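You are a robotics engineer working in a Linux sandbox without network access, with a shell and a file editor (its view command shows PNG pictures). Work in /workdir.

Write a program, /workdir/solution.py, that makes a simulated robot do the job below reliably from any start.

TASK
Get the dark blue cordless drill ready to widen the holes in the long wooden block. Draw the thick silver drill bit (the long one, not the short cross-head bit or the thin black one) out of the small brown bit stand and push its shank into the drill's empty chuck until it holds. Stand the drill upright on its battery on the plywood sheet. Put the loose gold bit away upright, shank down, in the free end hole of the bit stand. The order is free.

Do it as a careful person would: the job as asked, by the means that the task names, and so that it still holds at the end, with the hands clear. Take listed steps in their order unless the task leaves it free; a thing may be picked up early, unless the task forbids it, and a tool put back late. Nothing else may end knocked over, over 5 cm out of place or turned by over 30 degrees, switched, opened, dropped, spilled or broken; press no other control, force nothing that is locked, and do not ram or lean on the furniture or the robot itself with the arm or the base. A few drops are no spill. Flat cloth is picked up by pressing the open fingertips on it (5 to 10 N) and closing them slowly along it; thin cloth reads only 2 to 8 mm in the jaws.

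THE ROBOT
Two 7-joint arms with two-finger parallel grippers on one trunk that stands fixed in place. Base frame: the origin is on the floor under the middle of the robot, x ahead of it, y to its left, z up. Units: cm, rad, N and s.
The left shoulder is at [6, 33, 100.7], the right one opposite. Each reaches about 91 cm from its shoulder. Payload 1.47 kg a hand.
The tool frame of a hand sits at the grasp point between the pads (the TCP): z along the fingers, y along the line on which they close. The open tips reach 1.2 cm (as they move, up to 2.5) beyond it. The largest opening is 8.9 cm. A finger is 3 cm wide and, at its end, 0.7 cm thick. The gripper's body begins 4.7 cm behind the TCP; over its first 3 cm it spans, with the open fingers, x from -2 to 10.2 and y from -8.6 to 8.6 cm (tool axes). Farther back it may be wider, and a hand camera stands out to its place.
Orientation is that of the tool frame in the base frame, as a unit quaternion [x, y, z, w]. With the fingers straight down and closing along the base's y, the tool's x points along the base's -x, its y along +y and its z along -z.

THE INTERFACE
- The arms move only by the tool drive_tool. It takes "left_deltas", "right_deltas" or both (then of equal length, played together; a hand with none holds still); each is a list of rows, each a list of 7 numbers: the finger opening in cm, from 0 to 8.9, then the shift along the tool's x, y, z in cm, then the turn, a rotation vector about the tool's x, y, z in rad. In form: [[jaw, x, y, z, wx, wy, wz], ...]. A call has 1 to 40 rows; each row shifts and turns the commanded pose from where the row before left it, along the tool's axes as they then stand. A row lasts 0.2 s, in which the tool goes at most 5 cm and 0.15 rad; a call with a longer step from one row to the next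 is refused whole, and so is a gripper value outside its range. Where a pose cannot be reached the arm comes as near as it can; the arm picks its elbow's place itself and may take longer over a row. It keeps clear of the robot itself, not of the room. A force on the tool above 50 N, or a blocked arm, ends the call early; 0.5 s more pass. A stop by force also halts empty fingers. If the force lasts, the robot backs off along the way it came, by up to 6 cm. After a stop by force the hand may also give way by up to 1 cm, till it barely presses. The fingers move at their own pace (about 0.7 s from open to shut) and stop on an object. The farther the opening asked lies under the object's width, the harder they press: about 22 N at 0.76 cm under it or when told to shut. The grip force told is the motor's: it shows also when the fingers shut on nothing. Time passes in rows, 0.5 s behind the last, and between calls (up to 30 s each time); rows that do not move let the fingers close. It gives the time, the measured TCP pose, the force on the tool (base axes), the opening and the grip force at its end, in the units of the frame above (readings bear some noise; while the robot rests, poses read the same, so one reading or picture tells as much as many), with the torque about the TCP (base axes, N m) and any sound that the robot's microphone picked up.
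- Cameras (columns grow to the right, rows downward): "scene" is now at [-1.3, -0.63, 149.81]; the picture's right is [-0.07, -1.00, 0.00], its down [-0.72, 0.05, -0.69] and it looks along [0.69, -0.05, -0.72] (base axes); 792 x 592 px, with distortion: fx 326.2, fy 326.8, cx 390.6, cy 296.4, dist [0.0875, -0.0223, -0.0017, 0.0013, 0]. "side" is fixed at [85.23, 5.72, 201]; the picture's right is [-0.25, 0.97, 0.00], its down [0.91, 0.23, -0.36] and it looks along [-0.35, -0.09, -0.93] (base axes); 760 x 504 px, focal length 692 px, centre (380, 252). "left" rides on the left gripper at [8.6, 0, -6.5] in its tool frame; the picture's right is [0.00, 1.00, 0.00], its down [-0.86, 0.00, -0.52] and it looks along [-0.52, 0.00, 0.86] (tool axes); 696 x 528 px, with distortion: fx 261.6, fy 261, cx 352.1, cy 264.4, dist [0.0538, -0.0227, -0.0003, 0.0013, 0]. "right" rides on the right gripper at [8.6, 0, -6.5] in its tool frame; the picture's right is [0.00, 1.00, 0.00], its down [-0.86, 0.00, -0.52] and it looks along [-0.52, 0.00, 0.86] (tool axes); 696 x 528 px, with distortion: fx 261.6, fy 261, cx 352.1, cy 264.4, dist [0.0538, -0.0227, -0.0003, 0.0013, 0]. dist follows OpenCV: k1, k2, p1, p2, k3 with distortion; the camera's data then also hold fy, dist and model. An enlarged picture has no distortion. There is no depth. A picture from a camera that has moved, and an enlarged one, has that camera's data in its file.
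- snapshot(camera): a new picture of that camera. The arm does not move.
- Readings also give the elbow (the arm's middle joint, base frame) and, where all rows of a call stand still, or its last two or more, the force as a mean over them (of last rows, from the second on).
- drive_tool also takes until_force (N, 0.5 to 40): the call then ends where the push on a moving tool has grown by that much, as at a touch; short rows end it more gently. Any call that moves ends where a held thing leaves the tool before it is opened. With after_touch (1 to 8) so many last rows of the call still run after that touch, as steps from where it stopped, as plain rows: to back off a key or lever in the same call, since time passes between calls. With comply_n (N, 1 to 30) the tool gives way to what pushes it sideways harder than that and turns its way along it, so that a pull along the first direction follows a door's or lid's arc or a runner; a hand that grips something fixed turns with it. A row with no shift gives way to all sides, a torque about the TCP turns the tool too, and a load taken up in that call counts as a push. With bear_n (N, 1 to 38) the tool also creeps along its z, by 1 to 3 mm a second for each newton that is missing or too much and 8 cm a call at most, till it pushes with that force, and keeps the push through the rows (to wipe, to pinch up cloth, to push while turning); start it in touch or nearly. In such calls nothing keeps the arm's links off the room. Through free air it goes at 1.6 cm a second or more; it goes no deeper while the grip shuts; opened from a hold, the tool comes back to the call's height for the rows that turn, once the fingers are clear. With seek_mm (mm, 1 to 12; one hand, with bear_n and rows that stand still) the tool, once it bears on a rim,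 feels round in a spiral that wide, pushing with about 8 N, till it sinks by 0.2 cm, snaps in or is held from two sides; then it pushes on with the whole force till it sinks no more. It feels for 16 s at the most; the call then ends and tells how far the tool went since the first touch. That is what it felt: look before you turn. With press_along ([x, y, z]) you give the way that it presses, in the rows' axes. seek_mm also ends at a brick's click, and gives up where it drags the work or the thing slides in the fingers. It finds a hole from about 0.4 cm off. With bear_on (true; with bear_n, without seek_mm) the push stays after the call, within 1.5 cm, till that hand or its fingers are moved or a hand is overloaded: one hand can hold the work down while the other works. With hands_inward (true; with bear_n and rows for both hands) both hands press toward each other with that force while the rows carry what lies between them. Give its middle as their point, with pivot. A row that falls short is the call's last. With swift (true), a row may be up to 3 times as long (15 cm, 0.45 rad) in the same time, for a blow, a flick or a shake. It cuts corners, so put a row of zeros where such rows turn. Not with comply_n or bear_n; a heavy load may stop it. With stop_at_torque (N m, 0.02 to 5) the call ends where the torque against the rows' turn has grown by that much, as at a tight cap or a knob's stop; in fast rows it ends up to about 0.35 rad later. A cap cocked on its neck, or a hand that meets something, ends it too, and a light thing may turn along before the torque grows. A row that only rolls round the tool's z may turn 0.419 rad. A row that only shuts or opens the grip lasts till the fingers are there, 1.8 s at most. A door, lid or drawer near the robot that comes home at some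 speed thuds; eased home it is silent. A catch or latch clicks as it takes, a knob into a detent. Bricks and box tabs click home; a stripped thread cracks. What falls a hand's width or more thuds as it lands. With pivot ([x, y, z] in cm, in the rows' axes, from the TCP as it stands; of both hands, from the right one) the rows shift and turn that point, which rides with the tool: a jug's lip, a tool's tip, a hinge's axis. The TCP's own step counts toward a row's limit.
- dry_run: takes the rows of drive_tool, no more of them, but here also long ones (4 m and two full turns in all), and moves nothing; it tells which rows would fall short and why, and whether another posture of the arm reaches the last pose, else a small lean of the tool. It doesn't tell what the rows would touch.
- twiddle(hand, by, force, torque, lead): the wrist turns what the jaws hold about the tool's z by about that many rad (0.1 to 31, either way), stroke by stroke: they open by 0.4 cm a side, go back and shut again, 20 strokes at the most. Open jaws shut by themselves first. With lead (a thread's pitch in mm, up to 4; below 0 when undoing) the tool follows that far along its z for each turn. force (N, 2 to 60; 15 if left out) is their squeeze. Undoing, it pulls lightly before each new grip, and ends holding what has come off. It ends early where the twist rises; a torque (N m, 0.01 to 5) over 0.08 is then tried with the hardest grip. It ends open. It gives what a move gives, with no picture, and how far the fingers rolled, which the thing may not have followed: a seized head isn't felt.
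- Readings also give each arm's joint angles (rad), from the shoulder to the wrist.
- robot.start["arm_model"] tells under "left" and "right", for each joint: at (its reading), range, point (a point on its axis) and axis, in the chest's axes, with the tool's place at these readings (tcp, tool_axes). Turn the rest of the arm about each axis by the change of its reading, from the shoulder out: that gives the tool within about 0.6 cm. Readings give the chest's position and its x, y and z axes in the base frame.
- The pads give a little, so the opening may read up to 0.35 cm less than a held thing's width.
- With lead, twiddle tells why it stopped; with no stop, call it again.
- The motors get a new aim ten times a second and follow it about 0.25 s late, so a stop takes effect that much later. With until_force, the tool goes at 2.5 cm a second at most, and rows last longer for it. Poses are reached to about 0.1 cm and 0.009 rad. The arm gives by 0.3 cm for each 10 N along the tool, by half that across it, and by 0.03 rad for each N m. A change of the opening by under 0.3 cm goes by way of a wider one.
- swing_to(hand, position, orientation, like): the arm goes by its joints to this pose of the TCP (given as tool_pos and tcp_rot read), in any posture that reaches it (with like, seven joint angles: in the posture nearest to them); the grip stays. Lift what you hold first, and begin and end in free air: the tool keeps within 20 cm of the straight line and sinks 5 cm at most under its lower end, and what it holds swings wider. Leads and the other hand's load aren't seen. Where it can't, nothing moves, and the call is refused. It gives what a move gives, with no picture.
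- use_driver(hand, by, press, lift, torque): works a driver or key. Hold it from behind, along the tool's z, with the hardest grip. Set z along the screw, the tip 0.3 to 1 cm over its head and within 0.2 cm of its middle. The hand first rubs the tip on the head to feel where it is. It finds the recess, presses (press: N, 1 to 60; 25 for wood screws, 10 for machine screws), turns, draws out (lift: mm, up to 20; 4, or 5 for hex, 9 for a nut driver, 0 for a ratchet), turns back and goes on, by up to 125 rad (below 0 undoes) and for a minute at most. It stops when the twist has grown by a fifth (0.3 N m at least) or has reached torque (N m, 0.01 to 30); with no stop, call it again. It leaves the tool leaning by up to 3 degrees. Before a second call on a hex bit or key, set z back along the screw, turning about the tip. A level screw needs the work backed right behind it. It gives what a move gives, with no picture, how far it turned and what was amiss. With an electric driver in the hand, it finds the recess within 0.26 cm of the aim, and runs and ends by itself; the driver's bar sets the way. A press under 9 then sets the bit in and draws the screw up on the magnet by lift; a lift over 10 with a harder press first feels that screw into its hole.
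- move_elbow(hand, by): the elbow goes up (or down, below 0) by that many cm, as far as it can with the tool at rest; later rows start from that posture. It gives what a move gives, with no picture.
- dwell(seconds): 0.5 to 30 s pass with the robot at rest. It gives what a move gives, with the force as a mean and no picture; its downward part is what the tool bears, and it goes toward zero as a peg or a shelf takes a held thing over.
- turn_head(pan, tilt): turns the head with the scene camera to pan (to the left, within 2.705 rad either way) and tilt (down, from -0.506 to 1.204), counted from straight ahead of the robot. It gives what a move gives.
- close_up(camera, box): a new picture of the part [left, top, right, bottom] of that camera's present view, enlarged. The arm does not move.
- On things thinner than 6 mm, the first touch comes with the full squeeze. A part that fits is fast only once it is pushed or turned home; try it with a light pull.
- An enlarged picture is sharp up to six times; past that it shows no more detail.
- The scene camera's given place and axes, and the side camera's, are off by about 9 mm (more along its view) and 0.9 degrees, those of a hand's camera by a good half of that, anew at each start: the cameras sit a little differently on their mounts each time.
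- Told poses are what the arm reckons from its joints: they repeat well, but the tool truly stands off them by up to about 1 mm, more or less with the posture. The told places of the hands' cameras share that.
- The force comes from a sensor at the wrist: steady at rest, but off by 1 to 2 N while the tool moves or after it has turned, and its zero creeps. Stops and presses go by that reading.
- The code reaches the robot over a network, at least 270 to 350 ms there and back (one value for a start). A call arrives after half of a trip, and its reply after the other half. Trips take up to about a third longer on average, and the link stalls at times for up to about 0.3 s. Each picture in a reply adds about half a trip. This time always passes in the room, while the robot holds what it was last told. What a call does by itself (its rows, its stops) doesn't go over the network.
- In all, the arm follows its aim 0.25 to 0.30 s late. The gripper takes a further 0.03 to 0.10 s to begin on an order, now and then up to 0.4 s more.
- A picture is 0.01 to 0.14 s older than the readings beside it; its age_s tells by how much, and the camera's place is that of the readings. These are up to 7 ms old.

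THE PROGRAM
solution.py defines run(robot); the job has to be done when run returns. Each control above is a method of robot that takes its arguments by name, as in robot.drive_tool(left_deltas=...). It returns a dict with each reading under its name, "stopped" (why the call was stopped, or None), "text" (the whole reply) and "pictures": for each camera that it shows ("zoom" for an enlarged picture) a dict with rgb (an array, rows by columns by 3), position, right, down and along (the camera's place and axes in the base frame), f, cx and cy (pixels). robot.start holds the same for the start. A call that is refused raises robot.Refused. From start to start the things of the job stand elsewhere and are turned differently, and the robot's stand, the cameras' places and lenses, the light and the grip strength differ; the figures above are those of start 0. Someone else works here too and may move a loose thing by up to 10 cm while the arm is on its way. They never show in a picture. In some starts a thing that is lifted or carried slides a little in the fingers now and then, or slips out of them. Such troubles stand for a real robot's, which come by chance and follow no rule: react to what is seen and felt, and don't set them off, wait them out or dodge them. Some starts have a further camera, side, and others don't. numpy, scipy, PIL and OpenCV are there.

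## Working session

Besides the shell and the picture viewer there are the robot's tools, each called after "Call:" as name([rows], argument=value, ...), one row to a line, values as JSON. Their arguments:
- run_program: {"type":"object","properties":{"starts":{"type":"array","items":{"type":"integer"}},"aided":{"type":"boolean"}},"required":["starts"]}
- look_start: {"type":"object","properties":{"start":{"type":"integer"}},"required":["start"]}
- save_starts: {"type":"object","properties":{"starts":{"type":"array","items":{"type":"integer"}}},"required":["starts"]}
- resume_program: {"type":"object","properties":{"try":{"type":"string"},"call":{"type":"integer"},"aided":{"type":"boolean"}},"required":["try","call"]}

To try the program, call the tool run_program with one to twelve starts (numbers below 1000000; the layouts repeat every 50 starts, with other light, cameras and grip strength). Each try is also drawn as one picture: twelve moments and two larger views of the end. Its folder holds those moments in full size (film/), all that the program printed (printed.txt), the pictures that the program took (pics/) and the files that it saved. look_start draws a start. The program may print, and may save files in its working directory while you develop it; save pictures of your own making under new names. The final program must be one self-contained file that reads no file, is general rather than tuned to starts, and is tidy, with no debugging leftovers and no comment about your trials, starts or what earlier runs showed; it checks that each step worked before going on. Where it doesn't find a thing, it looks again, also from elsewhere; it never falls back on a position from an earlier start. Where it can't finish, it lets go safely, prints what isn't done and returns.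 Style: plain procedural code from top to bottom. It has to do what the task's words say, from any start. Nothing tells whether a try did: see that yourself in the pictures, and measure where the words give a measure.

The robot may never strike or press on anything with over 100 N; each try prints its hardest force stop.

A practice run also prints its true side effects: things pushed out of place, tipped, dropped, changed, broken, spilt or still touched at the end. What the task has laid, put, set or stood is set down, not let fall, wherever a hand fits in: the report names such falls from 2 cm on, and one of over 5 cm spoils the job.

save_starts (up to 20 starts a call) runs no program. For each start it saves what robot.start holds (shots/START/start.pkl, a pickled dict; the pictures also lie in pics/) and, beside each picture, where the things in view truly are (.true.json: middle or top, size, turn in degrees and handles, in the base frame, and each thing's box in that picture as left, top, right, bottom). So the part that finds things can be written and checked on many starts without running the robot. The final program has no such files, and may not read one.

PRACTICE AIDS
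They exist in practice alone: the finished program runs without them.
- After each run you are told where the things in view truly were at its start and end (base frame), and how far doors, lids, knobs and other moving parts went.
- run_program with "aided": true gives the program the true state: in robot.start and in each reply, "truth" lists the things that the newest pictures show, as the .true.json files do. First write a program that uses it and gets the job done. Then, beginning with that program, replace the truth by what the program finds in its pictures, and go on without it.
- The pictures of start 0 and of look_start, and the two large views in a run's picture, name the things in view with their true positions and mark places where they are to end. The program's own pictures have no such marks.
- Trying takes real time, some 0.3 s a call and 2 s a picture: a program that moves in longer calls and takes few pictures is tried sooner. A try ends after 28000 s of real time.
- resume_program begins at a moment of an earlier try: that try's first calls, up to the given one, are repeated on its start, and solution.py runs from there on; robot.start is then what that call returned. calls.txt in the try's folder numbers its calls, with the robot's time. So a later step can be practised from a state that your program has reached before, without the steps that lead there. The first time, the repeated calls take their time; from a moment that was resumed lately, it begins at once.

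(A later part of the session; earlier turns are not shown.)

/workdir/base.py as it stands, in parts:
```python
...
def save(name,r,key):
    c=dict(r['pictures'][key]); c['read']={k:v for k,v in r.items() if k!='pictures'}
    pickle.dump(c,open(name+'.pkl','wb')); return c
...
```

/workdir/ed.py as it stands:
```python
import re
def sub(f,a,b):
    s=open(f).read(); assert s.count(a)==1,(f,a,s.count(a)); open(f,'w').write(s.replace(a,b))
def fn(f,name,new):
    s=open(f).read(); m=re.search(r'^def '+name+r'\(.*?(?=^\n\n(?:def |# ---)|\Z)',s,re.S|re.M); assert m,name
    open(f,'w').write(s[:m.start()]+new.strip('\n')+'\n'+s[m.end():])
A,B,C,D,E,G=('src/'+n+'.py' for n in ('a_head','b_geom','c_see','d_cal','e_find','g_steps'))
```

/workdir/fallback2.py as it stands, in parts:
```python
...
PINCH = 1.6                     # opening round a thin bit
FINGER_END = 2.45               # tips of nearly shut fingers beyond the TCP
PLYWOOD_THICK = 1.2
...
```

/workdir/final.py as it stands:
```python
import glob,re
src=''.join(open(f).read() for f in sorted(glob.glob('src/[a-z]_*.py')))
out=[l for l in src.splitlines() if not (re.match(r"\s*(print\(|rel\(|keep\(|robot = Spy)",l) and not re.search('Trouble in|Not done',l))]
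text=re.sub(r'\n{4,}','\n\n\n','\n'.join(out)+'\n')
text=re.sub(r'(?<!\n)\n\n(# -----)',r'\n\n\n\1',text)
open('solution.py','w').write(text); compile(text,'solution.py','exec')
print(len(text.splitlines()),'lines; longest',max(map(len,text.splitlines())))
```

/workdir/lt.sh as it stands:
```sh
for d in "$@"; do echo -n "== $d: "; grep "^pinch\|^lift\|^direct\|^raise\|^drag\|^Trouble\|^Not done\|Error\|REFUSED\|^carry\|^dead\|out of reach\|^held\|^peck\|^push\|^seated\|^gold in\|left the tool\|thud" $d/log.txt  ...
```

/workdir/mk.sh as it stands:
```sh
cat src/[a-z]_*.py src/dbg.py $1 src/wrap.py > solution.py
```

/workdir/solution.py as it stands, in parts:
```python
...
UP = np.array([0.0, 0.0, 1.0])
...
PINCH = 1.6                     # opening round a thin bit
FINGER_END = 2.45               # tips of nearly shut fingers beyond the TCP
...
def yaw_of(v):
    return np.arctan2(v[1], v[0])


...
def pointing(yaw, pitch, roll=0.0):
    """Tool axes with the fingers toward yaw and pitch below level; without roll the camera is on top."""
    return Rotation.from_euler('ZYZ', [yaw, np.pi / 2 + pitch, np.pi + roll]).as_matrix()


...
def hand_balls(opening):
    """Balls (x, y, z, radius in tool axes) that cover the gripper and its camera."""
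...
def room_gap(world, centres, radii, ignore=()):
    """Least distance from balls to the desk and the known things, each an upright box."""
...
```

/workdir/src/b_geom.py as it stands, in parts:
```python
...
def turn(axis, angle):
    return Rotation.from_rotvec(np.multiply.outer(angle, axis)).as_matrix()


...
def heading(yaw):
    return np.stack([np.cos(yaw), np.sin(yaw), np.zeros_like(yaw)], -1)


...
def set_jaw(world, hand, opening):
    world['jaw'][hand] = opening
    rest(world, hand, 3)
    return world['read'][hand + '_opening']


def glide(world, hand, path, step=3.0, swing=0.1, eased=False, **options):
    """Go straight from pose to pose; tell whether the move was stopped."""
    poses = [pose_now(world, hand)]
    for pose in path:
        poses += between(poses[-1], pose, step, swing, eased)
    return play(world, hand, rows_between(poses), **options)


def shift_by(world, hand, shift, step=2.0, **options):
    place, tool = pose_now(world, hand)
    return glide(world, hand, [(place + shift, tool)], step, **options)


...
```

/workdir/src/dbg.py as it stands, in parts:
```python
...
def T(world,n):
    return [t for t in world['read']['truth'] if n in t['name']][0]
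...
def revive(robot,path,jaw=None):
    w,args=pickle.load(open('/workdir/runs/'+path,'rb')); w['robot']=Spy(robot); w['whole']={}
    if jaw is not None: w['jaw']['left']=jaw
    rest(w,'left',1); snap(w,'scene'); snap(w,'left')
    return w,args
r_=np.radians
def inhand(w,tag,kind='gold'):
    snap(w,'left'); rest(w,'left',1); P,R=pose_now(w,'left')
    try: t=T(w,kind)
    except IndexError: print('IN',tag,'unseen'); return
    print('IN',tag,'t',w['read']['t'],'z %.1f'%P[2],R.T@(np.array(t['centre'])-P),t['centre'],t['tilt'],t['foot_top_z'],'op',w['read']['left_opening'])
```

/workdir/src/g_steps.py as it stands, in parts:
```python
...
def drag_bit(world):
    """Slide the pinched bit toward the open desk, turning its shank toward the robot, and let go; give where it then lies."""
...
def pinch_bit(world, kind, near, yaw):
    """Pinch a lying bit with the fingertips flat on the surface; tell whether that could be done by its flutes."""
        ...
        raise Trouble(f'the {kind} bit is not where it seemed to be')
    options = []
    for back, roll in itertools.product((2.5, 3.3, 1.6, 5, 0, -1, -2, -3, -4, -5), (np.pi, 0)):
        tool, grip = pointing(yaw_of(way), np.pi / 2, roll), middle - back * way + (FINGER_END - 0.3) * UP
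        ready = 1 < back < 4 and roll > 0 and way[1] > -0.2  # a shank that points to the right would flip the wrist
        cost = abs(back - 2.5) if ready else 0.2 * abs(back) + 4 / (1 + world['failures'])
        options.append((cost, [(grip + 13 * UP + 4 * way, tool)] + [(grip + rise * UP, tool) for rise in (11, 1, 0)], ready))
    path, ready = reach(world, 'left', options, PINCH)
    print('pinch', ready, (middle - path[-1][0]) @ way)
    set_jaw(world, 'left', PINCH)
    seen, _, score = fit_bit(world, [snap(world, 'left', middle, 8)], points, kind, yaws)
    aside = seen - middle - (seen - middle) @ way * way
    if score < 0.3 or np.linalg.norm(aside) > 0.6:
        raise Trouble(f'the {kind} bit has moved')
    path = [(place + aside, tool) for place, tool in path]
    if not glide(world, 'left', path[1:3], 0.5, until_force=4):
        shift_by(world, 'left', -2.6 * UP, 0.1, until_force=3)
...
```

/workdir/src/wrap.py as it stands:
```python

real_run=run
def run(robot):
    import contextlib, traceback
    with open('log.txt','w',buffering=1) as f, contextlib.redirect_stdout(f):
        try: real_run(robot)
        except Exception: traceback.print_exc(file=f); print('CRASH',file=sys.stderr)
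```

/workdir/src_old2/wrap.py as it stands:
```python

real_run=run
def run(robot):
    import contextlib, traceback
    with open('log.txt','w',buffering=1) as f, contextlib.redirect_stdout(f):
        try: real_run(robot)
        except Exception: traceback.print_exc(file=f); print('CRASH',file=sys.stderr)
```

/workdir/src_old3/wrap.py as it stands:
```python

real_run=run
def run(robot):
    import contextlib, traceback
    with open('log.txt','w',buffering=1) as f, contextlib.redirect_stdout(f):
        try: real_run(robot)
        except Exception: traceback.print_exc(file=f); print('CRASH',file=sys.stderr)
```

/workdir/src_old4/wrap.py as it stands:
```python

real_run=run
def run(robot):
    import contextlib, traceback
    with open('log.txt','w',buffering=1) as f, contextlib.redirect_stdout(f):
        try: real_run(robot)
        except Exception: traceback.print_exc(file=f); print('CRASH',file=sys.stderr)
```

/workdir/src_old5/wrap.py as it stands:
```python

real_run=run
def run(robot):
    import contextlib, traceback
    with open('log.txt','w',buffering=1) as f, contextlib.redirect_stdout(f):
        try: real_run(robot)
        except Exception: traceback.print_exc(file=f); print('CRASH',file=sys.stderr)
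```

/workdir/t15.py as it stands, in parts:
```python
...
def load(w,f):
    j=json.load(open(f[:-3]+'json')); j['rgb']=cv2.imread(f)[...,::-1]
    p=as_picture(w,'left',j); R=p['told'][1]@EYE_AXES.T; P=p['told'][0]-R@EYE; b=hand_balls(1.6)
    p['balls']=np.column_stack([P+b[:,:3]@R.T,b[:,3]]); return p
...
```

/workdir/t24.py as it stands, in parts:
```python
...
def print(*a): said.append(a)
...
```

Call:
run_program(starts=[47,43,49,41,46,97,95,99], aided=true)

```text
start 47: the program ran to its end; ended at 483 s after 234 calls; force stops 0; side effects: none; picture: runs/052_start47/film.png
truly, at the start (base frame, cm): drill chuck middle [60.0, 31.0, 106.2], turned to -0.0 degrees (shut 0.0, open 360.0); cordless angle drill middle [60.0, 33.1, 94.4], turned -90.0 degrees; plywood sheet top [57.0, -22.0, 76.2], turned 90.0 degrees; gold drill bit middle [49.8, 20.0, 75.3], turned 90.0 degrees; first bit stand hole top [43.1, 25.2, 76.0], turned -141.0 degrees; drill direction switch middle [60.5, 33.9, 96.2], slid to 0.5 (shut -0.5, open 0.5); drill trigger middle [60.0, 32.6, 92.9], slid to -0.0 (shut 0.0, open 0.7); bar clamp middle [37.4, 5.5, 68.1], turned 152.0 degrees; thick silver drill bit middle [48.6, 29.6, 80.7], turned -141.0 degrees; thin black drill bit middle [45.8, 27.4, 80.7], turned -141.0 degrees
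truly, at the end (base frame, cm): drill chuck middle [54.3, -19.3, 107.4], turned to -2.1 degrees (shut 0.0, open 360.0); cordless angle drill middle [55.8, -20.6, 95.6], turned 140.0 degrees; plywood sheet top [57.0, -22.0, 76.2], turned 90.0 degrees; gold drill bit middle [43.1, 25.2, 80.7], turned -9.0 degrees; first bit stand hole top [43.1, 25.2, 76.0], turned -141.0 degrees; thick silver drill bit middle [51.0, -16.5, 107.4], turned -130.0 degrees
truly, parts that move: drill chuck turns from 0 (shut) to 360 (open) degrees: -0 at the start, -2.1 to -0 on the way, -2.1 at the end; drill direction switch slides from -5 (shut) to 5 (open) mm: 5 at the start, 5 to 5 on the way, 5 at the end; drill trigger slides from 0 (shut) to 7 (open) mm: -0 at the start, -0 to -0 on the way, -0 at the end; sleep key slides from 0 (shut) to 2 (open) mm: -0 at the start, -0 to -0 on the way, -0 at the end; mute key slides from 0 (shut) to 2 (open) mm: -0 at the start, -0 to -0 on the way, -0 at the end; escape key slides from 0 (shut) to 4 (open) mm: -0 at the start, -0 to -0 on the way, -0 at the end; zoom key slides from 0 (shut) to 2 (open) mm: -0 at the start, -0 to -0 on the way, -0 at the end; quieter key slides from 0 (shut) to 2 (open) mm: -0 at the start, -0 to -0 on the way, -0 at the end

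start 43: the program ran to its end; ended at 542 s after 251 calls; force stops 0; side effects: none; picture: runs/052_start43/film.png
truly, at the start (base frame, cm): drill chuck middle [65.0, 26.0, 106.2], turned to -0.0 degrees (shut 0.0, open 360.0); cordless angle drill middle [65.0, 28.1, 94.4], turned -90.0 degrees; plywood sheet top [62.0, -27.0, 76.2], turned 90.0 degrees; gold drill bit middle [54.8, 15.0, 75.3], turned 90.0 degrees; first bit stand hole top [69.4, 7.6, 76.0], turned -8.0 degrees
truly, at the end (base frame, cm): drill chuck middle [52.8, -25.1, 107.4], turned to -0.6 degrees (shut 0.0, open 360.0); cordless angle drill middle [54.4, -26.4, 95.6], turned 140.0 degrees; plywood sheet top [62.0, -27.0, 76.2], turned 90.0 degrees; gold drill bit middle [69.5, 7.7, 80.7], turned 40.0 degrees; first bit stand hole top [69.4, 7.7, 76.0], turned -9.0 degrees; thick silver drill bit middle [49.5, -22.3, 107.4], turned -130.0 degrees; drill direction switch middle [54.7, -27.3, 97.4], slid to 0.5 (shut -0.5, open 0.5); drill trigger middle [54.1, -26.1, 94.1], slid to -0.0 (shut 0.0, open 0.7)
truly, parts that move: drill chuck turns from 0 (shut) to 360 (open) degrees: -0 at the start, -0.6 to -0 on the way, -0.6 at the end; drill direction switch slides from -5 (shut) to 5 (open) mm: 5 at the start, 5 to 5 on the way, 5 at the end; drill trigger slides from 0 (shut) to 7 (open) mm: -0 at the start, -0 to -0 on the way, -0 at the end; sleep key slides from 0 (shut) to 2 (open) mm: -0 at the start, -0 to -0 on the way, -0 at the end; mute key slides from 0 (shut) to 2 (open) mm: -0 at the start, -0 to -0 on the way, -0 at the end; zoom key slides from 0 (shut) to 2 (open) mm: -0 at the start, -0 to -0 on the way, -0 at the end; escape key slides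 from 0 (shut) to 4 (open) mm: -0 at the start, -0 to -0 on the way, -0 at the end; sliding clamp jaw slides from 0 (shut) to 135 (open) mm: 41.7 at the start, 41.7 to 41.7 on the way, 41.7 at the end

start 49: the program ran to its end; ended at 552 s after 255 calls; force stops 0; side effects: none; picture: runs/052_start49/film.png
truly, at the start (base frame, cm): drill chuck middle [60.0, 26.0, 106.2], turned to -0.0 degrees (shut 0.0, open 360.0); cordless angle drill middle [60.0, 28.1, 94.4], turned -90.0 degrees; plywood sheet top [57.0, -27.0, 76.2], turned 90.0 degrees; gold drill bit middle [49.8, 15.0, 75.3], turned 90.0 degrees; first bit stand hole top [46.8, 10.2, 76.0], turned 175.0 degrees; drill direction switch middle [60.5, 28.9, 96.2], slid to 0.5 (shut -0.5, open 0.5)
truly, at the end (base frame, cm): drill chuck middle [52.4, -25.9, 107.4], turned to -2.4 degrees (shut 0.0, open 360.0); cordless angle drill middle [54.1, -27.0, 95.6], turned 149.0 degrees; plywood sheet top [57.0, -27.0, 76.2], turned 90.0 degrees; gold drill bit middle [46.8, 10.1, 80.7], turned -40.0 degrees; first bit stand hole top [46.8, 10.2, 76.0], turned 175.0 degrees; thick silver drill bit middle [48.7, -23.7, 107.4], turned -121.0 degrees; drill direction switch middle [54.5, -27.8, 97.4], slid to 0.5 (shut -0.5, open 0.5); drill trigger middle [53.7, -26.7, 94.1], slid to -0.0 (shut 0.0, open 0.7)
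truly, parts that move: drill chuck turns from 0 (shut) to 360 (open) degrees: -0 at the start, -2.5 to -0 on the way, -2.4 at the end; drill direction switch slides from -5 (shut) to 5 (open) mm: 5 at the start, 5 to 5 on the way, 5 at the end; drill trigger slides from 0 (shut) to 7 (open) mm: -0 at the start, -0 to -0 on the way, -0 at the end; sleep key slides from 0 (shut) to 2 (open) mm: -0 at the start, -0 to -0 on the way, -0 at the end; escape key slides from 0 (shut) to 4 (open) mm: -0 at the start, -0 to -0 on the way, -0 at the end; f-one key slides from 0 (shut) to 4 (open) mm: -0 at the start, -0 to -0 on the way, -0 at the end; zoom key slides from 0 (shut) to 2 (open) mm: -0 at the start, -0 to -0 on the way, -0 at the end; f-two key slides from 0 (shut) to 4 (open) mm: -0 at the start, -0 to -0 on the way, -0 at the end

start 41: the program ran to its end; ended at 561 s after 273 calls; force stops 0; side effects: none; picture: runs/052_start41/film.png
truly, at the start (base frame, cm): drill chuck middle [60.0, 31.0, 106.2], turned to -0.0 degrees (shut 0.0, open 360.0); cordless angle drill middle [60.0, 33.1, 94.4], turned -90.0 degrees; plywood sheet top [57.0, -22.0, 76.2], turned 90.0 degrees; gold drill bit middle [49.7, 20.0, 75.3], turned 90.0 degrees; first bit stand hole top [40.0, 35.5, 76.0], turned 106.0 degrees; drill direction switch middle [60.5, 33.9, 96.2], slid to 0.5 (shut -0.5, open 0.5)
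truly, at the end (base frame, cm): drill chuck middle [54.4, -19.3, 107.4], turned to 0.3 degrees (shut 0.0, open 360.0); cordless angle drill middle [56.0, -20.7, 95.6], turned 139.0 degrees; plywood sheet top [57.0, -22.0, 76.2], turned 90.0 degrees; gold drill bit middle [40.1, 35.5, 80.7], turned -38.0 degrees; first bit stand hole top [40.0, 35.5, 76.0], turned 106.0 degrees; thick silver drill bit middle [51.1, -16.5, 107.4], turned 49.0 degrees; thin black drill bit middle [41.0, 32.1, 80.7], turned 106.0 degrees
truly, parts that move: drill chuck turns from 0 (shut) to 360 (open) degrees: -0 at the start, -0 to 0.3 on the way, 0.3 at the end; drill direction switch slides from -5 (shut) to 5 (open) mm: 5 at the start, 5 to 5 on the way, 5 at the end; drill trigger slides from 0 (shut) to 7 (open) mm: -0 at the start, -0 to -0 on the way, -0 at the end; escape key slides from 0 (shut) to 4 (open) mm: -0 at the start, -0 to -0 on the way, -0 at the end; sleep key slides from 0 (shut) to 2 (open) mm: -0 at the start, -0 to -0 on the way, -0 at the end; mute key slides from 0 (shut) to 2 (open) mm: -0 at the start, -0 to -0 on the way, -0 at the end; quieter key slides from 0 (shut) to 2 (open) mm: -0 at the start, -0 to -0 on the way, -0 at the end; zoom key slides from 0 (shut) to 2 (open) mm: -0 at the start, -0 to -0 on the way, -0 at the end

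start 46: the program ran to its end; ended at 479 s after 219 calls; force stops 0; side effects: none; picture: runs/052_start46/film.png
truly, at the start (base frame, cm): drill chuck middle [65.0, 31.0, 106.2], turned to -0.0 degrees (shut 0.0, open 360.0); cordless angle drill middle [65.0, 33.1, 94.4], turned -90.0 degrees; plywood sheet top [62.0, -22.0, 76.2], turned 90.0 degrees; gold drill bit middle [54.8, 20.0, 75.3], turned 90.0 degrees; first bit stand hole top [47.7, 28.1, 76.0], turned -99.0 degrees; wooden block middle [55.6, -4.2, 80.6], turned 90.0 degrees; bar clamp middle [42.4, 5.5, 68.1], turned 152.0 degrees; drill direction switch middle [65.5, 33.9, 96.2], slid to 0.5 (shut -0.5, open 0.5)
truly, at the end (base frame, cm): drill chuck middle [51.1, -19.5, 107.4], turned to -0.1 degrees (shut 0.0, open 360.0); cordless angle drill middle [52.6, -20.9, 95.6], turned 139.0 degrees; plywood sheet top [62.0, -22.0, 76.2], turned 90.0 degrees; gold drill bit middle [47.7, 28.2, 80.7], turned -52.0 degrees; first bit stand hole top [47.7, 28.1, 76.0], turned -99.0 degrees; thick silver drill bit middle [47.8, -16.7, 107.4], turned -131.0 degrees; drill direction switch middle [52.9, -21.8, 97.4], slid to 0.5 (shut -0.5, open 0.5)
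truly, parts that move: drill chuck turns from 0 (shut) to 360 (open) degrees: -0 at the start, -0.1 to -0 on the way, -0.1 at the end; drill direction switch slides from -5 (shut) to 5 (open) mm: 5 at the start, 5 to 5 on the way, 5 at the end; drill trigger slides from 0 (shut) to 7 (open) mm: -0 at the start, -0 to -0 on the way, -0 at the end; sleep key slides from 0 (shut) to 2 (open) mm: -0 at the start, -0 to -0 on the way, -0 at the end; mute key slides from 0 (shut) to 2 (open) mm: -0 at the start, -0 to -0 on the way, -0 at the end; zoom key slides from 0 (shut) to 2 (open) mm: -0 at the start, -0 to -0 on the way, -0 at the end; escape key slides from 0 (shut) to 4 (open) mm: -0 at the start, -0 to -0 on the way, -0 at the end; sliding clamp jaw slides from 0 (shut) to 135 (open) mm: 41.7 at the start, 41.7 to 41.7 on the way, 41.7 at the end

start 97: the program ran to its end; ended at 577 s after 275 calls; force stops 0; side effects: none; picture: runs/052_start97/film.png
truly, at the start (base frame, cm): drill chuck middle [60.0, 31.0, 106.2], turned to -0.0 degrees (shut 0.0, open 360.0); cordless angle drill middle [60.0, 33.1, 94.4], turned -90.0 degrees; plywood sheet top [57.0, -22.0, 76.2], turned 90.0 degrees; gold drill bit middle [49.7, 20.0, 75.3], turned 90.0 degrees; first bit stand hole top [43.1, 25.2, 76.0], turned -141.0 degrees; wooden block middle [50.7, -4.2, 80.6], turned 90.0 degrees; bar clamp middle [37.4, 5.5, 68.1], turned 152.0 degrees
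truly, at the end (base frame, cm): drill chuck middle [53.5, -18.7, 107.4], turned to 2.3 degrees (shut 0.0, open 360.0); cordless angle drill middle [55.1, -20.0, 95.6], turned 141.0 degrees; plywood sheet top [57.0, -22.0, 76.2], turned 90.0 degrees; gold drill bit middle [43.1, 25.2, 80.7], turned -16.0 degrees; first bit stand hole top [43.1, 25.2, 76.0], turned -141.0 degrees; thick silver drill bit middle [50.1, -16.0, 107.4], turned -129.0 degrees
truly, parts that move: drill chuck turns from 0 (shut) to 360 (open) degrees: -0 at the start, -0 to 2.8 on the way, 2.3 at the end; drill direction switch slides from -5 (shut) to 5 (open) mm: 5 at the start, 5 to 5 on the way, 5 at the end; drill trigger slides from 0 (shut) to 7 (open) mm: -0 at the start, -0 to -0 on the way, -0 at the end; escape key slides from 0 (shut) to 4 (open) mm: -0 at the start, -0 to -0 on the way, -0 at the end; zoom key slides from 0 (shut) to 2 (open) mm: -0 at the start, -0 to -0 on the way, -0 at the end; sleep key slides from 0 (shut) to 2 (open) mm: -0 at the start, -0 to -0 on the way, -0 at the end; mute key slides from 0 (shut) to 2 (open) mm: -0 at the start, -0 to -0 on the way, -0 at the end; quieter key slides from 0 (shut) to 2 (open) mm: -0 at the start, -0 to -0 on the way, -0 at the end

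start 95: the program ran to its end; ended at 505 s after 234 calls; force stops 0; side effects: none; picture: runs/052_start95/film.png
truly, at the start (base frame, cm): drill chuck middle [60.0, 31.0, 106.2], turned to -0.0 degrees (shut 0.0, open 360.0); cordless angle drill middle [60.0, 33.1, 94.4], turned -90.0 degrees; plywood sheet top [57.0, -22.0, 76.2], turned 90.0 degrees; gold drill bit middle [49.8, 20.0, 75.3], turned 90.0 degrees; first bit stand hole top [63.4, 11.6, 76.0], turned -86.0 degrees; wooden block middle [50.6, -4.2, 80.6], turned 90.0 degrees; bar clamp middle [37.4, 5.5, 68.1], turned 152.0 degrees
truly, at the end (base frame, cm): drill chuck middle [53.4, -18.6, 107.4], turned to 1.8 degrees (shut 0.0, open 360.0); cordless angle drill middle [55.0, -19.9, 95.6], turned 143.0 degrees; plywood sheet top [57.0, -22.0, 76.2], turned 90.0 degrees; gold drill bit middle [63.5, 11.6, 80.8], turned 79.0 degrees; first bit stand hole top [63.4, 11.6, 76.0], turned -86.0 degrees; thick silver drill bit middle [50.0, -16.0, 107.4], turned -127.0 degrees
truly, parts that move: drill chuck turns from 0 (shut) to 360 (open) degrees: -0 at the start, -0 to 2 on the way, 1.8 at the end; drill direction switch slides from -5 (shut) to 5 (open) mm: 5 at the start, 5 to 5 on the way, 5 at the end; drill trigger slides from 0 (shut) to 7 (open) mm: -0 at the start, -0 to -0 on the way, -0 at the end; sleep key slides from 0 (shut) to 2 (open) mm: -0 at the start, -0 to -0 on the way, -0 at the end; mute key slides from 0 (shut) to 2 (open) mm: -0 at the start, -0 to -0 on the way, -0 at the end; escape key slides from 0 (shut) to 4 (open) mm: -0 at the start, -0 to -0 on the way, -0 at the end; quieter key slides from 0 (shut) to 2 (open) mm: -0 at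 the start, -0 to -0 on the way, -0 at the end; zoom key slides from 0 (shut) to 2 (open) mm: -0 at the start, -0 to -0 on the way, -0 at the end

start 99: the program ran to its end; ended at 701 s after 328 calls; force stops 0; side effects: none; picture: runs/052_start99/film.png
truly, at the start (base frame, cm): drill chuck middle [60.0, 26.0, 106.2], turned to -0.0 degrees (shut 0.0, open 360.0); cordless angle drill middle [60.0, 28.1, 94.4], turned -90.0 degrees; plywood sheet top [57.0, -27.0, 76.2], turned 90.0 degrees; gold drill bit middle [49.8, 15.0, 75.3], turned 90.0 degrees; first bit stand hole top [46.8, 10.2, 76.0], turned 175.0 degrees
truly, at the end (base frame, cm): drill chuck middle [53.0, -24.7, 107.4], turned to -1.4 degrees (shut 0.0, open 360.0); cordless angle drill middle [54.5, -26.0, 95.6], turned 138.0 degrees; plywood sheet top [57.0, -27.0, 76.2], turned 90.0 degrees; gold drill bit middle [49.8, 15.0, 75.3], turned 90.0 degrees; first bit stand hole top [46.8, 10.2, 76.0], turned 175.0 degrees; thick silver drill bit middle [49.7, -21.8, 107.4], turned -132.0 degrees; drill direction switch middle [54.7, -27.0, 97.4], slid to 0.5 (shut -0.5, open 0.5); drill trigger middle [54.1, -25.8, 94.1], slid to -0.0 (shut 0.0, open 0.7)
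truly, parts that move: drill chuck turns from 0 (shut) to 360 (open) degrees: -0 at the start, -1.4 to -0 on the way, -1.4 at the end; drill direction switch slides from -5 (shut) to 5 (open) mm: 5 at the start, 5 to 5 on the way, 5 at the end; drill trigger slides from 0 (shut) to 7 (open) mm: -0 at the start, -0 to -0 on the way, -0 at the end; sleep key slides from 0 (shut) to 2 (open) mm: -0 at the start, -0 to -0 on the way, -0 at the end; mute key slides from 0 (shut) to 2 (open) mm: -0 at the start, -0 to -0 on the way, -0 at the end; escape key slides from 0 (shut) to 4 (open) mm: -0 at the start, -0 to -0 on the way, -0 at the end; f-one key slides from 0 (shut) to 4 (open) mm: -0 at the start, -0 to -0 on the way, -0 at the end; zoom key slides from 0 (shut) to 2 (open) mm: -0 at the start, -0 to -0 on the way, -0 at the end
```

```bash
cd /workdir; sh lt.sh runs/052_* | cut -c1-1100; ls runs/052_start99/*.pkl runs/052_start49/*.pkl
```

```text
== runs/052_start41: carry 95 [ 57. -21. 106.27];lift [42.07 28.9 76.07] [ 0. -0. -1.];direct True;held [-0.46 0. 8.35] 97.00 0.56;p;push 14 2.51 True;pinch True 2.5;Trouble in putting the gold bit away: the fingers missed the gold bit;pinch True 2.50;raise (2, -120);direct True;held [-6.97 0. 2. ] 181.0 0.96;p;seated True 2.22;gold in 1.0;
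== runs/052_start43: carry 95 [ 57. -26. 106.28];lift [62.34 8.87 76.08] [ 0. -0. -1.];direct True;held [-0.11 0. 7.76] 90.00 0.88;p;push 14 2.51 True;pinch False 0.0;drag [-3.5 6.06 0. ] [-180. 155.];pinch True 2.49;raise (0, -100);direct True;held [-7.32 0. 2.03] 180.0 0.93;p;p;seated True 2.26;gold in 1.0;
== runs/052_start46: carry 95 [ 53. -21. 106.19];lift [48.94 34.93 75.99] [-0. -0. -1.];direct True;held [0.14 0. 7.87] 91.00 0.94;p;p;push 14 2.59 True;pinch True 2.5;raise (0, -130);direct True;held bit hidden;p;p;seated True 2.32;gold in 1.0;
== runs/052_start47: carry 95 [ 57. -21. 106.34];lift [48.56 29.69 76.14] [-0. -0. -1.];direct True;held [-0.13 0. 7.66] 90.00 0.87;p;push 14 2.60 True;pinch True 2.5;raise (7, -110);direct True;held [-7.34 0. 2.04] 182.0 0.93;p;seated True 2.41;gold in 1.0;
== runs/052_start49: carry 105 [ 57. -26. 106.25];lift [53.95 9.64 76.05] [ 0. -0. -1.];direct True;held [0.01 0. 7.83] 89.00 0.91;p;push 14 2.72 True;pinch False 5.0;drag [-1.81 6.76 0. ] [-180. 155.];pinch True 2.49;raise (0, -120);direct True;held [-7.27 0. 2. ] 181.0 0.94;p;seated True 2.42;gold in 1.0;
== runs/052_start95: carry 95 [ 57. -21. 106.21];lift [62.83 18.48 76.01] [ 0. -0. -1.];direct True;held [-0.16 0. 7.82] 89.00 0.95;p;p;push 14 2.80 True;pinch True 1.60;raise (2, -120);direct False;REF;REF;held [-6.21 0. 2.03] 180.0 0.77;p;seated True 2.18;gold in 1.0;
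== runs/052_start97: carry 95 [ 57. -21. 106.2];lift [48.56 29.55 76. ] [-0. -0. -1.];direct True;held [-0. 0. 8.14] 90.00 0.93;p;push 14 2.62 True;pinch True 2.5;Trouble in putting the gold bit away: the fingers missed the gold bit;pinch True 2.5;raise (4, -130);direct True;held [-7.46 0. 2.08] 181.0 0.95;p;seated True 2.35;gold in 1.0;
== runs/052_start99: carry 105 [ 57. -26. 106.23];lift [53.67 9.62 76.03] [ 0. -0. -1.];direct True;held [-0.26 0. 7.64] 91.00 0.91;p;p;push 14 2.66 True;Trouble in putting the gold bit away: the left arm has no clear way there;Trouble in putting the gold bit away: the left arm has no clear way there;Trouble in putting the gold bit away: the left arm has no clear way there;Trouble in putting the gold bit away: the left arm has no clear way there;Trouble in putting the gold bit away: the left arm has no clear way there;Trouble in putting the gold bit away: the left arm has no clear way there;Not done: putting the gold bit away;
runs/052_start49/k01_chuck.pkl
runs/052_start49/k02_stand.pkl
runs/052_start49/k03_held.pkl
runs/052_start49/k04_stand.pkl
runs/052_start49/k05_lying.pkl
runs/052_start49/k06_lying.pkl
runs/052_start49/k07_held.pkl
runs/052_start49/k08_stand.pkl
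runs/052_start99/k01_chuck.pkl
runs/052_start99/k02_stand.pkl
runs/052_start99/k03_held.pkl
runs/052_start99/k04_stand.pkl
runs/052_start99/k05_lying.pkl
runs/052_start99/k06_stand.pkl
runs/052_start99/k07_lying.pkl
runs/052_start99/k08_stand.pkl
runs/052_start99/k09_lying.pkl
runs/052_start99/k10_stand.pkl
runs/052_start99/k11_lying.pkl
runs/052_start99/k12_stand.pkl
runs/052_start99/k13_lying.pkl
runs/052_start99/k14_stand.pkl
runs/052_start99/k15_lying.pkl
```

```bash
cd /workdir && python3 final.py >/dev/null && cat > t28.py <<'EOF'
import pickle,glob,sys
exec(open('solution.py').read())
np.set_printoptions(precision=2,suppress=True,linewidth=190)
from PIL import Image
w,(pic,near,yaw)=pickle.load(open('runs/052_start99/k05_lying.pkl','rb'))
Image.fromarray(pic['rgb']).save('v/lying99.png')
for k,v in w['boxes'].items(): print(k,v)
print(near,yaw,w['desk'])
middle=np.array([49.8,15,near[2]]); way=np.array([-1,0,0.])
balls=hand_balls(PINCH)
for back, roll in itertools.product((2.5, 3.3, 1.6, 5, 0, -1, -2, -3, -4, -5), (np.pi, 0)):
    tool, grip = pointing(yaw_of(way), np.pi / 2, roll), middle - back * way + (FINGER_END - 0.3) * UP
    print(back,round(roll),{k:round(room_gap(w,grip+balls[:,:3]@tool.T,balls[:,3],[n for n in w['boxes'] if n!=k]),2) for k in ('block','stand',1,2,3,'clamp')})
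EOF
python3 t28.py | sed 's/np.float64//g'
```

```text
block (array([52.4 , -8.  , 85.13]), array([19.6,  5.7]), (0.0))
clamp (array([36.  ,  1.2 , 84.03]), array([9. , 2.5]), (2.6179938779914944))
drill (array([ 54.93, -26.6 , 109.38]), array([4.5, 3.2]), (2.443460952792061))
battery (array([ 54.32, -26.08,  83.78]), array([6.5, 3.8]), (2.443460952792061))
stand (array([51.93,  9.72, 78.43]), array([7, 3]), (3.056071520242071))
0 (array([46.7 , 10.17, 78.43]), array([0.3, 0.3]), (3.056071520242071))
1 (array([50.19,  9.87, 85.53]), array([0.3, 0.3]), (3.056071520242071))
2 (array([53.67,  9.57, 78.43]), array([0.3, 0.3]), (3.056071520242071))
3 (array([57.16,  9.27, 83.4 ]), array([0.3, 0.3]), (3.056071520242071))
fitted bit (array([ 48.8 , -21.45, 108.08]), array([3.8, 0.8]), (2.443460952792061))
[49.58 15.04 75.38] 3.141592653589793 75.03493664859056
2.5 3 {'block': (3.05), 'stand': (0.0), 1: (-0.05), 2: (2.23), 3: (2.65), 'clamp': (3.05)}
2.5 0 {'block': (3.05), 'stand': (0.0), 1: (-0.05), 2: (2.23), 3: (2.65), 'clamp': (3.05)}
3.3 3 {'block': (3.05), 'stand': (0.04), 1: (0.55), 2: (2.06), 3: (1.98), 'clamp': (3.05)}
3.3 0 {'block': (3.05), 'stand': (0.04), 1: (0.55), 2: (2.06), 3: (1.98), 'clamp': (3.05)}
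1.6 3 {'block': (3.05), 'stand': (-0.04), 1: (-0.55), 2: (2.63), 3: (3.05), 'clamp': (3.05)}
1.6 0 {'block': (3.05), 'stand': (-0.04), 1: (-0.55), 2: (2.63), 3: (3.05), 'clamp': (3.05)}
5 3 {'block': (3.05), 'stand': (0.13), 1: (2.01), 2: (2.17), 3: (0.75), 'clamp': (3.05)}
5 0 {'block': (3.05), 'stand': (0.13), 1: (2.01), 2: (2.17), 3: (0.75), 'clamp': (3.05)}
0 3 {'block': (3.05), 'stand': (-0.1), 1: (-0.9), 2: (3.05), 3: (3.05), 'clamp': (3.05)}
0 0 {'block': (3.05), 'stand': (-0.1), 1: (-0.9), 2: (3.05), 3: (3.05), 'clamp': (3.05)}
-1 3 {'block': (3.05), 'stand': (-0.13), 1: (-0.49), 2: (3.05), 3: (3.05), 'clamp': (3.05)}
-1 0 {'block': (3.05), 'stand': (-0.13), 1: (-0.49), 2: (3.05), 3: (3.05), 'clamp': (3.05)}
-2 3 {'block': (3.05), 'stand': (-0.16), 1: (0.15), 2: (3.05), 3: (3.05), 'clamp': (3.05)}
-2 0 {'block': (3.05), 'stand': (-0.16), 1: (0.15), 2: (3.05), 3: (3.05), 'clamp': (3.05)}
-3 3 {'block': (3.05), 'stand': (-0.18), 1: (0.95), 2: (3.05), 3: (3.05), 'clamp': (3.05)}
-3 0 {'block': (3.05), 'stand': (-0.18), 1: (0.95), 2: (3.05), 3: (3.05), 'clamp': (3.05)}
-4 3 {'block': (3.05), 'stand': (-0.19), 1: (1.83), 2: (3.05), 3: (3.05), 'clamp': (3.05)}
-4 0 {'block': (3.05), 'stand': (-0.19), 1: (1.83), 2: (3.05), 3: (3.05), 'clamp': (3.05)}
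-5 3 {'block': (3.05), 'stand': (-0.12), 1: (2.76), 2: (3.05), 3: (3.05), 'clamp': (3.05)}
-5 0 {'block': (3.05), 'stand': (-0.12), 1: (2.76), 2: (3.05), 3: (3.05), 'clamp': (3.05)}
```

View /workdir/v/lying99.png

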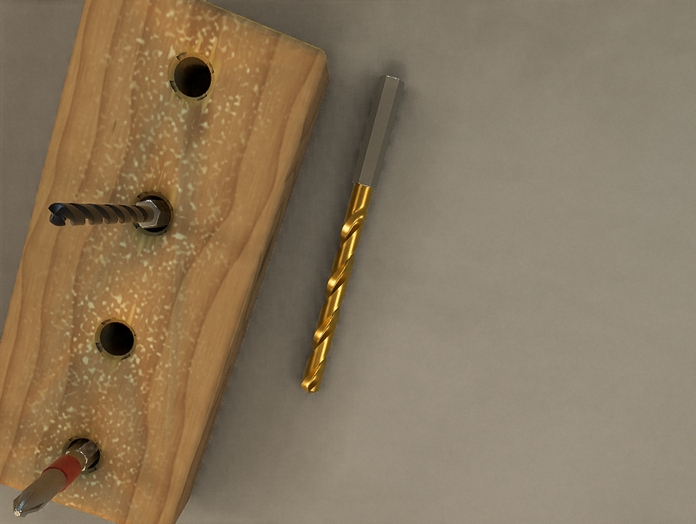

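```bash
cd /workdir && cat > e21.py <<'EOF'
exec(open('ed.py').read())
sub(G,"""    for back, roll in itertools.product((2.5, 3.3, 1.6, 5, 0, -1, -2, -3, -4, -5), (np.pi, 0)):
        tool, grip = pointing(yaw_of(way), np.pi / 2, roll), middle - back * way + (FINGER_END - 0.3) * UP
        ready = 1 < back < 4 and roll > 0 and way[1] > -0.2  # a shank that points to the right would flip the wrist
        cost = abs(back - 2.5) if ready else 0.2 * abs(back) + 4 / (1 + world['failures'])
""","""    for back, roll, lean in itertools.product((2.5, 3.3, 1.6, 5, 0, -1, -2, -3, -4, -5), (np.pi, 0), LEANS):
        tool = turn(way, lean) @ pointing(yaw_of(way), np.pi / 2, roll)
        grip = middle - back * way - (FINGER_END - 0.3) * tool[:, 2]
        ready = 1 < back < 4 and roll > 0 and lean == 0 and way[1] > -0.2  # a shank pointing right would flip the wrist
        cost = abs(back - 2.5) if ready else 0.2 * abs(back) + 150 * lean ** 2 + 4 / (1 + world['failures'])
""")
sub(A,"FINGER_END =","LEANS = (0, 0.08, -0.08, 0.16, -0.16)  # sideways tilts (rad) for pinching a bit that lies next to something\nFINGER_END =")
sub(G,"print('pinch', ready, (middle - path[-1][0]) @ way)","print('pinch', ready, (middle - path[-1][0]) @ way, round(np.arccos(-path[0][1][2, 2] * 0.999999), 2))")
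EOF
python3 e21.py; grep -n -m1 -B3 "^ends" runs/052_start99/log.txt | cut -c1-150; cat > x19.py <<'EOF'
def run(robot):
    w,(pic,near,yaw)=revive(robot,'052_start99/k05_lying.pkl')
    globals()['LEANS']=(0.24,-0.24)
    try:
        print(pinch_bit(w,'gold',near,yaw)); inhand(w,'pinched')
        near=drag_bit(w); inhand(w,'dragged')
    except Trouble as e: print('Trouble',e); inhand(w,'x')
EOF
sh mk.sh x19.py
```

```text
267-   # 180 travel<reach<look_from<pinch_bit l t 395.2 [54.97, 16.48, 91.82] F [-0.2, 0.3, 2.5] op 2.94 0.0 q [-0.1  0.4  0.4  1.7 -0.   1.3 -2.5]  
268-   # 181 play<rest<look_from<pinch_bit l t 396.4 [54.93, 16.45, 91.85] F [-0.3, 0.1, 2.8] op 2.94 0.0 q [-0.1  0.4  0.4  1.7 -0.   1.3 -2.5]  {'_m
269-   # 182 close_up {'camera': 'left', 'box': [235, 114, 465, 288]}
270:ends [0.01 0.23]
```

Call:
resume_program(try="052_start99", call=181, aided=true)

```text
start 99: the program ran to its end; ended at 431 s after 19 calls; force stops 0; side effects: none; picture: runs/053_start99/film.png
truly, at the start (base frame, cm): drill chuck middle [60.0, 26.0, 106.2], turned to -0.0 degrees (shut 0.0, open 360.0); cordless angle drill middle [60.0, 28.1, 94.4], turned -90.0 degrees; plywood sheet top [57.0, -27.0, 76.2], turned 90.0 degrees; gold drill bit middle [49.8, 15.0, 75.3], turned 90.0 degrees; first bit stand hole top [46.8, 10.2, 76.0], turned 175.0 degrees
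truly, at the end (base frame, cm): drill chuck middle [53.0, -24.7, 107.4], turned to -1.4 degrees (shut 0.0, open 360.0); cordless angle drill middle [54.5, -26.0, 95.6], turned 138.0 degrees; plywood sheet top [57.0, -27.0, 76.2], turned 90.0 degrees; gold drill bit middle [49.7, 14.7, 75.3], turned 89.0 degrees; first bit stand hole top [46.8, 10.2, 76.0], turned 175.0 degrees; thin black drill bit middle [50.3, 9.9, 80.7], turned 175.0 degrees; cross-head driver bit middle [57.2, 9.2, 79.5], turned 175.0 degrees; bit stand middle [52.0, 9.7, 76.7], turned -95.0 degrees; masking tape strip middle [75.2, 10.9, 75.0], turned 170.0 degrees; bar clamp middle [37.4, 0.5, 68.1], turned 152.0 degrees; masking tape strip middle [76.2, 20.7, 75.0], turned 172.0 degrees; wooden block middle [50.7, -9.2, 80.6], turned 90.0 degrees; sliding clamp jaw middle [34.7, 1.9, 67.6], slid to 4.17 (shut 0.0, open 13.5); masking tape strip middle [84.7, 14.6, 75.0], turned 83.0 degrees; clamp pump lever middle [29.4, 4.8, 63.6], turned to -0.0 degrees (shut 0.0, open 19.0); thick silver drill bit middle [49.7, -21.8, 107.4], turned -132.0 degrees
truly, parts that move: drill chuck turns from 0 (shut) to 360 (open) degrees: -0 at the start, -1.4 to -0 on the way, -1.4 at the end; drill direction switch slides from -5 (shut) to 5 (open) mm: 5 at the start, 5 to 5 on the way, 5 at the end; drill trigger slides from 0 (shut) to 7 (open) mm: -0 at the start, -0 to -0 on the way, -0 at the end; escape key slides from 0 (shut) to 4 (open) mm: -0 at the start, -0 to -0 on the way, -0 at the end; f-one key slides from 0 (shut) to 4 (open) mm: -0 at the start, -0 to -0 on the way, -0 at the end; f-two key slides from 0 (shut) to 4 (open) mm: -0 at the start, -0 to -0 on the way, -0 at the end; accent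 key slides from 0 (shut) to 4 (open) mm: -0 at the start, -0 to -0 on the way, -0 at the end; sliding clamp jaw slides from 0 (shut) to 135 (open) mm: 41.7 at the start, 41.7 to 41.7 on the way, 41.7 at the end
```

```bash
cd /workdir && grep -v SEEN runs/053_start99/log.txt | sed -E 's/ q \[[^]]*\]//; s/\{._mean.*//' | cut -c1-170
```

```text
   # 1 play<rest<revive l t 397.4 [54.94, 16.44, 91.85] F [-0.2, 0.0, 2.9] op 2.94 0.2  
   # 2 snapshot {'camera': 'scene'}
   # 3 snapshot {'camera': 'left'}
   # 4 travel<reach<look_from<pinch_bit l t 401.0 [60.93, 17.0, 98.99] F [-0.3, 0.1, 2.6] op 2.94 0.0  
   # 5 travel<reach<look_from<pinch_bit l t 402.3 [55.1, 15.07, 91.75] F [-0.3, 0.8, 1.6] op 2.94 0.0  
   # 6 play<rest<look_from<pinch_bit l t 403.4 [55.12, 15.04, 91.8] F [-0.2, 0.1, 2.0] op 2.94 0.1  
   # 7 close_up {'camera': 'left', 'box': [235, 115, 465, 289]}
ends [0.01 0.23]
   # 8 travel<reach<pinch_bit l t 408.0 [59.67, 19.49, 97.23] F [-1.1, 0.5, 5.9] op 2.94 0.0  
   # 9 travel<reach<pinch_bit l t 410.7 [50.61, 15.68, 90.51] F [0.0, 0.2, 5.7] op 2.94 0.1  
pinch False 5.0 0.24
   # 11 play<rest<set_jaw<pinch_bit l t 412.9 [50.55, 15.58, 90.46] F [-0.2, 0.5, 5.9] op 1.57 0.0  
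   # 12 close_up {'camera': 'left', 'box': [197, 140, 437, 322]}
   # 13 play<glide<pinch_bit l t 421.0 [54.64, 15.47, 78.51] F [0.0, 0.0, 0.2] op 1.57 0.1  
   # 14 play<glide<shift_by<pinch_bit l t 423.7 [54.68, 15.46, 77.82] F [-0.2, 0.3, 0.1] op 1.57 0.1 in row 9 (left hand): TOUCH 
   # 15 play<glide<shift_by<pinch_bit l t 425.3 [54.71, 15.46, 77.81] F [-2.0, 0.7, 3.9] op 1.57 0.0  
   # 16 play<rest<set_jaw<pinch_bit l t 427.1 [54.78, 15.5, 77.88] F [-0.8, 1.4, 6.0] op 0.0 22.6  
   # 17 play<glide<pinch_bit l t 429.2 [54.56, 15.39, 88.19] F [0.2, -0.1, 0.2] op 0.0 22.8  
Trouble the fingers missed the gold bit
   # 18 snapshot {'camera': 'left'}
   # 19 play<rest<inhand l t 430.9 [54.55, 15.38, 88.17] F [0.1, 0.1, -0.2] op 0.0 22.3  
IN x t 430.9 z 88.2 [-4.8  -2.35 12.69] [49.7, 14.7, 75.3] 90 [74.8, 75.8] op 0.0
```

```bash
cd /workdir && cat > x19.py <<'EOF'
def run(robot):
    w,(pic,near,yaw)=revive(robot,'052_start99/k05_lying.pkl')
    for lean in (0.16,0.08):
        globals()['LEANS']=(lean,-lean)
        try:
            print(pinch_bit(w,'gold',near,yaw)); inhand(w,'pinched')
            shift_by(w,'left',0.6*UP,0.3); inhand(w,'up'); shift_by(w,'left',-1*UP,0.1,until_force=3); set_jaw(w,'left',PINCH); shift_by(w,'left',11*UP)
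        except Trouble as e: print('Trouble',e); inhand(w,'x'); set_jaw(w,'left',PINCH)
    for lean,off in ((0.1,0.3),(0.25,0.0),(0.4,0.0)):
        inhand(w,'before'); t=T(w,'gold'); mid=np.array(t['centre']); way=heading(r_(t['yaw']+90))
        side=np.cross(way,UP); print(way,side)
        tool=turn(way,lean)@pointing(yaw_of(way),np.pi/2,np.pi); print(tool[:,2])
        grip=mid+0.3*UP+off*side-FINGER_END*tool[:,2]
        set_jaw(w,'left',0.05)
        glide(w,'left',[(grip+10*UP,tool),(grip+1*UP,tool)],1,until_force=4)
        shift_by(w,'left',-2*UP,0.1,until_force=2.5); inhand(w,'on')
        shift_by(w,'left',3*side,0.2); inhand(w,'raked')
        shift_by(w,'left',10*UP)
EOF
sh mk.sh x19.py
```

```text
(no output)
```

Call:
resume_program(try="052_start99", call=181, aided=true)

```text
start 99: the program ran to its end; ended at 544 s after 78 calls; force stops 0; side effects: none; picture: runs/054_start99/film.png
truly, at the start (base frame, cm): drill chuck middle [60.0, 26.0, 106.2], turned to -0.0 degrees (shut 0.0, open 360.0); cordless angle drill middle [60.0, 28.1, 94.4], turned -90.0 degrees; plywood sheet top [57.0, -27.0, 76.2], turned 90.0 degrees; gold drill bit middle [49.8, 15.0, 75.3], turned 90.0 degrees; first bit stand hole top [46.8, 10.2, 76.0], turned 175.0 degrees
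truly, at the end (base frame, cm): drill chuck middle [53.0, -24.7, 107.4], turned to -1.4 degrees (shut 0.0, open 360.0); cordless angle drill middle [54.5, -26.0, 95.6], turned 138.0 degrees; gold drill bit middle [49.7, 15.0, 75.3], turned 90.0 degrees; first bit stand hole top [46.8, 10.2, 76.0], turned 175.0 degrees; thin black drill bit middle [50.3, 9.9, 80.7], turned 175.0 degrees; bit stand middle [52.0, 9.7, 76.7], turned -95.0 degrees; cross-head driver bit middle [57.2, 9.2, 79.5], turned 175.0 degrees; bar clamp middle [37.4, 0.5, 68.1], turned 152.0 degrees; wooden block middle [50.7, -9.2, 80.6], turned 90.0 degrees; masking tape strip middle [76.2, 20.7, 75.0], turned 172.0 degrees; masking tape strip middle [75.2, 10.9, 75.0], turned 170.0 degrees; sliding clamp jaw middle [34.7, 1.9, 67.6], slid to 4.17 (shut 0.0, open 13.5); clamp pump lever middle [29.4, 4.8, 63.6], turned to -0.0 degrees (shut 0.0, open 19.0); masking tape strip middle [84.7, 14.6, 75.0], turned 83.0 degrees; thick silver drill bit middle [49.7, -21.8, 107.4], turned -132.0 degrees; drill direction switch middle [54.7, -27.0, 97.4], slid to 0.5 (shut -0.5, open 0.5)
truly, parts that move: drill chuck turns from 0 (shut) to 360 (open) degrees: -0 at the start, -1.4 to -0 on the way, -1.4 at the end; sliding clamp jaw slides from 0 (shut) to 135 (open) mm: 41.7 at the start, 41.7 to 41.7 on the way, 41.7 at the end; sleep key slides from 0 (shut) to 2 (open) mm: -0 at the start, -0 to -0 on the way, -0 at the end; clamp pump lever turns from 0 (shut) to 19 (open) degrees: -0 at the start, -0 to -0 on the way, -0 at the end; drill direction switch slides from -5 (shut) to 5 (open) mm: 5 at the start, 5 to 5 on the way, 5 at the end; mute key slides from 0 (shut) to 2 (open) mm: -0 at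 the start, -0 to -0 on the way, -0 at the end; accent key slides from 0 (shut) to 4 (open) mm: -0 at the start, -0 to -0 on the way, -0 at the end; drill trigger slides from 0 (shut) to 7 (open) mm: -0 at the start, -0 to -0 on the way, -0 at the end
```

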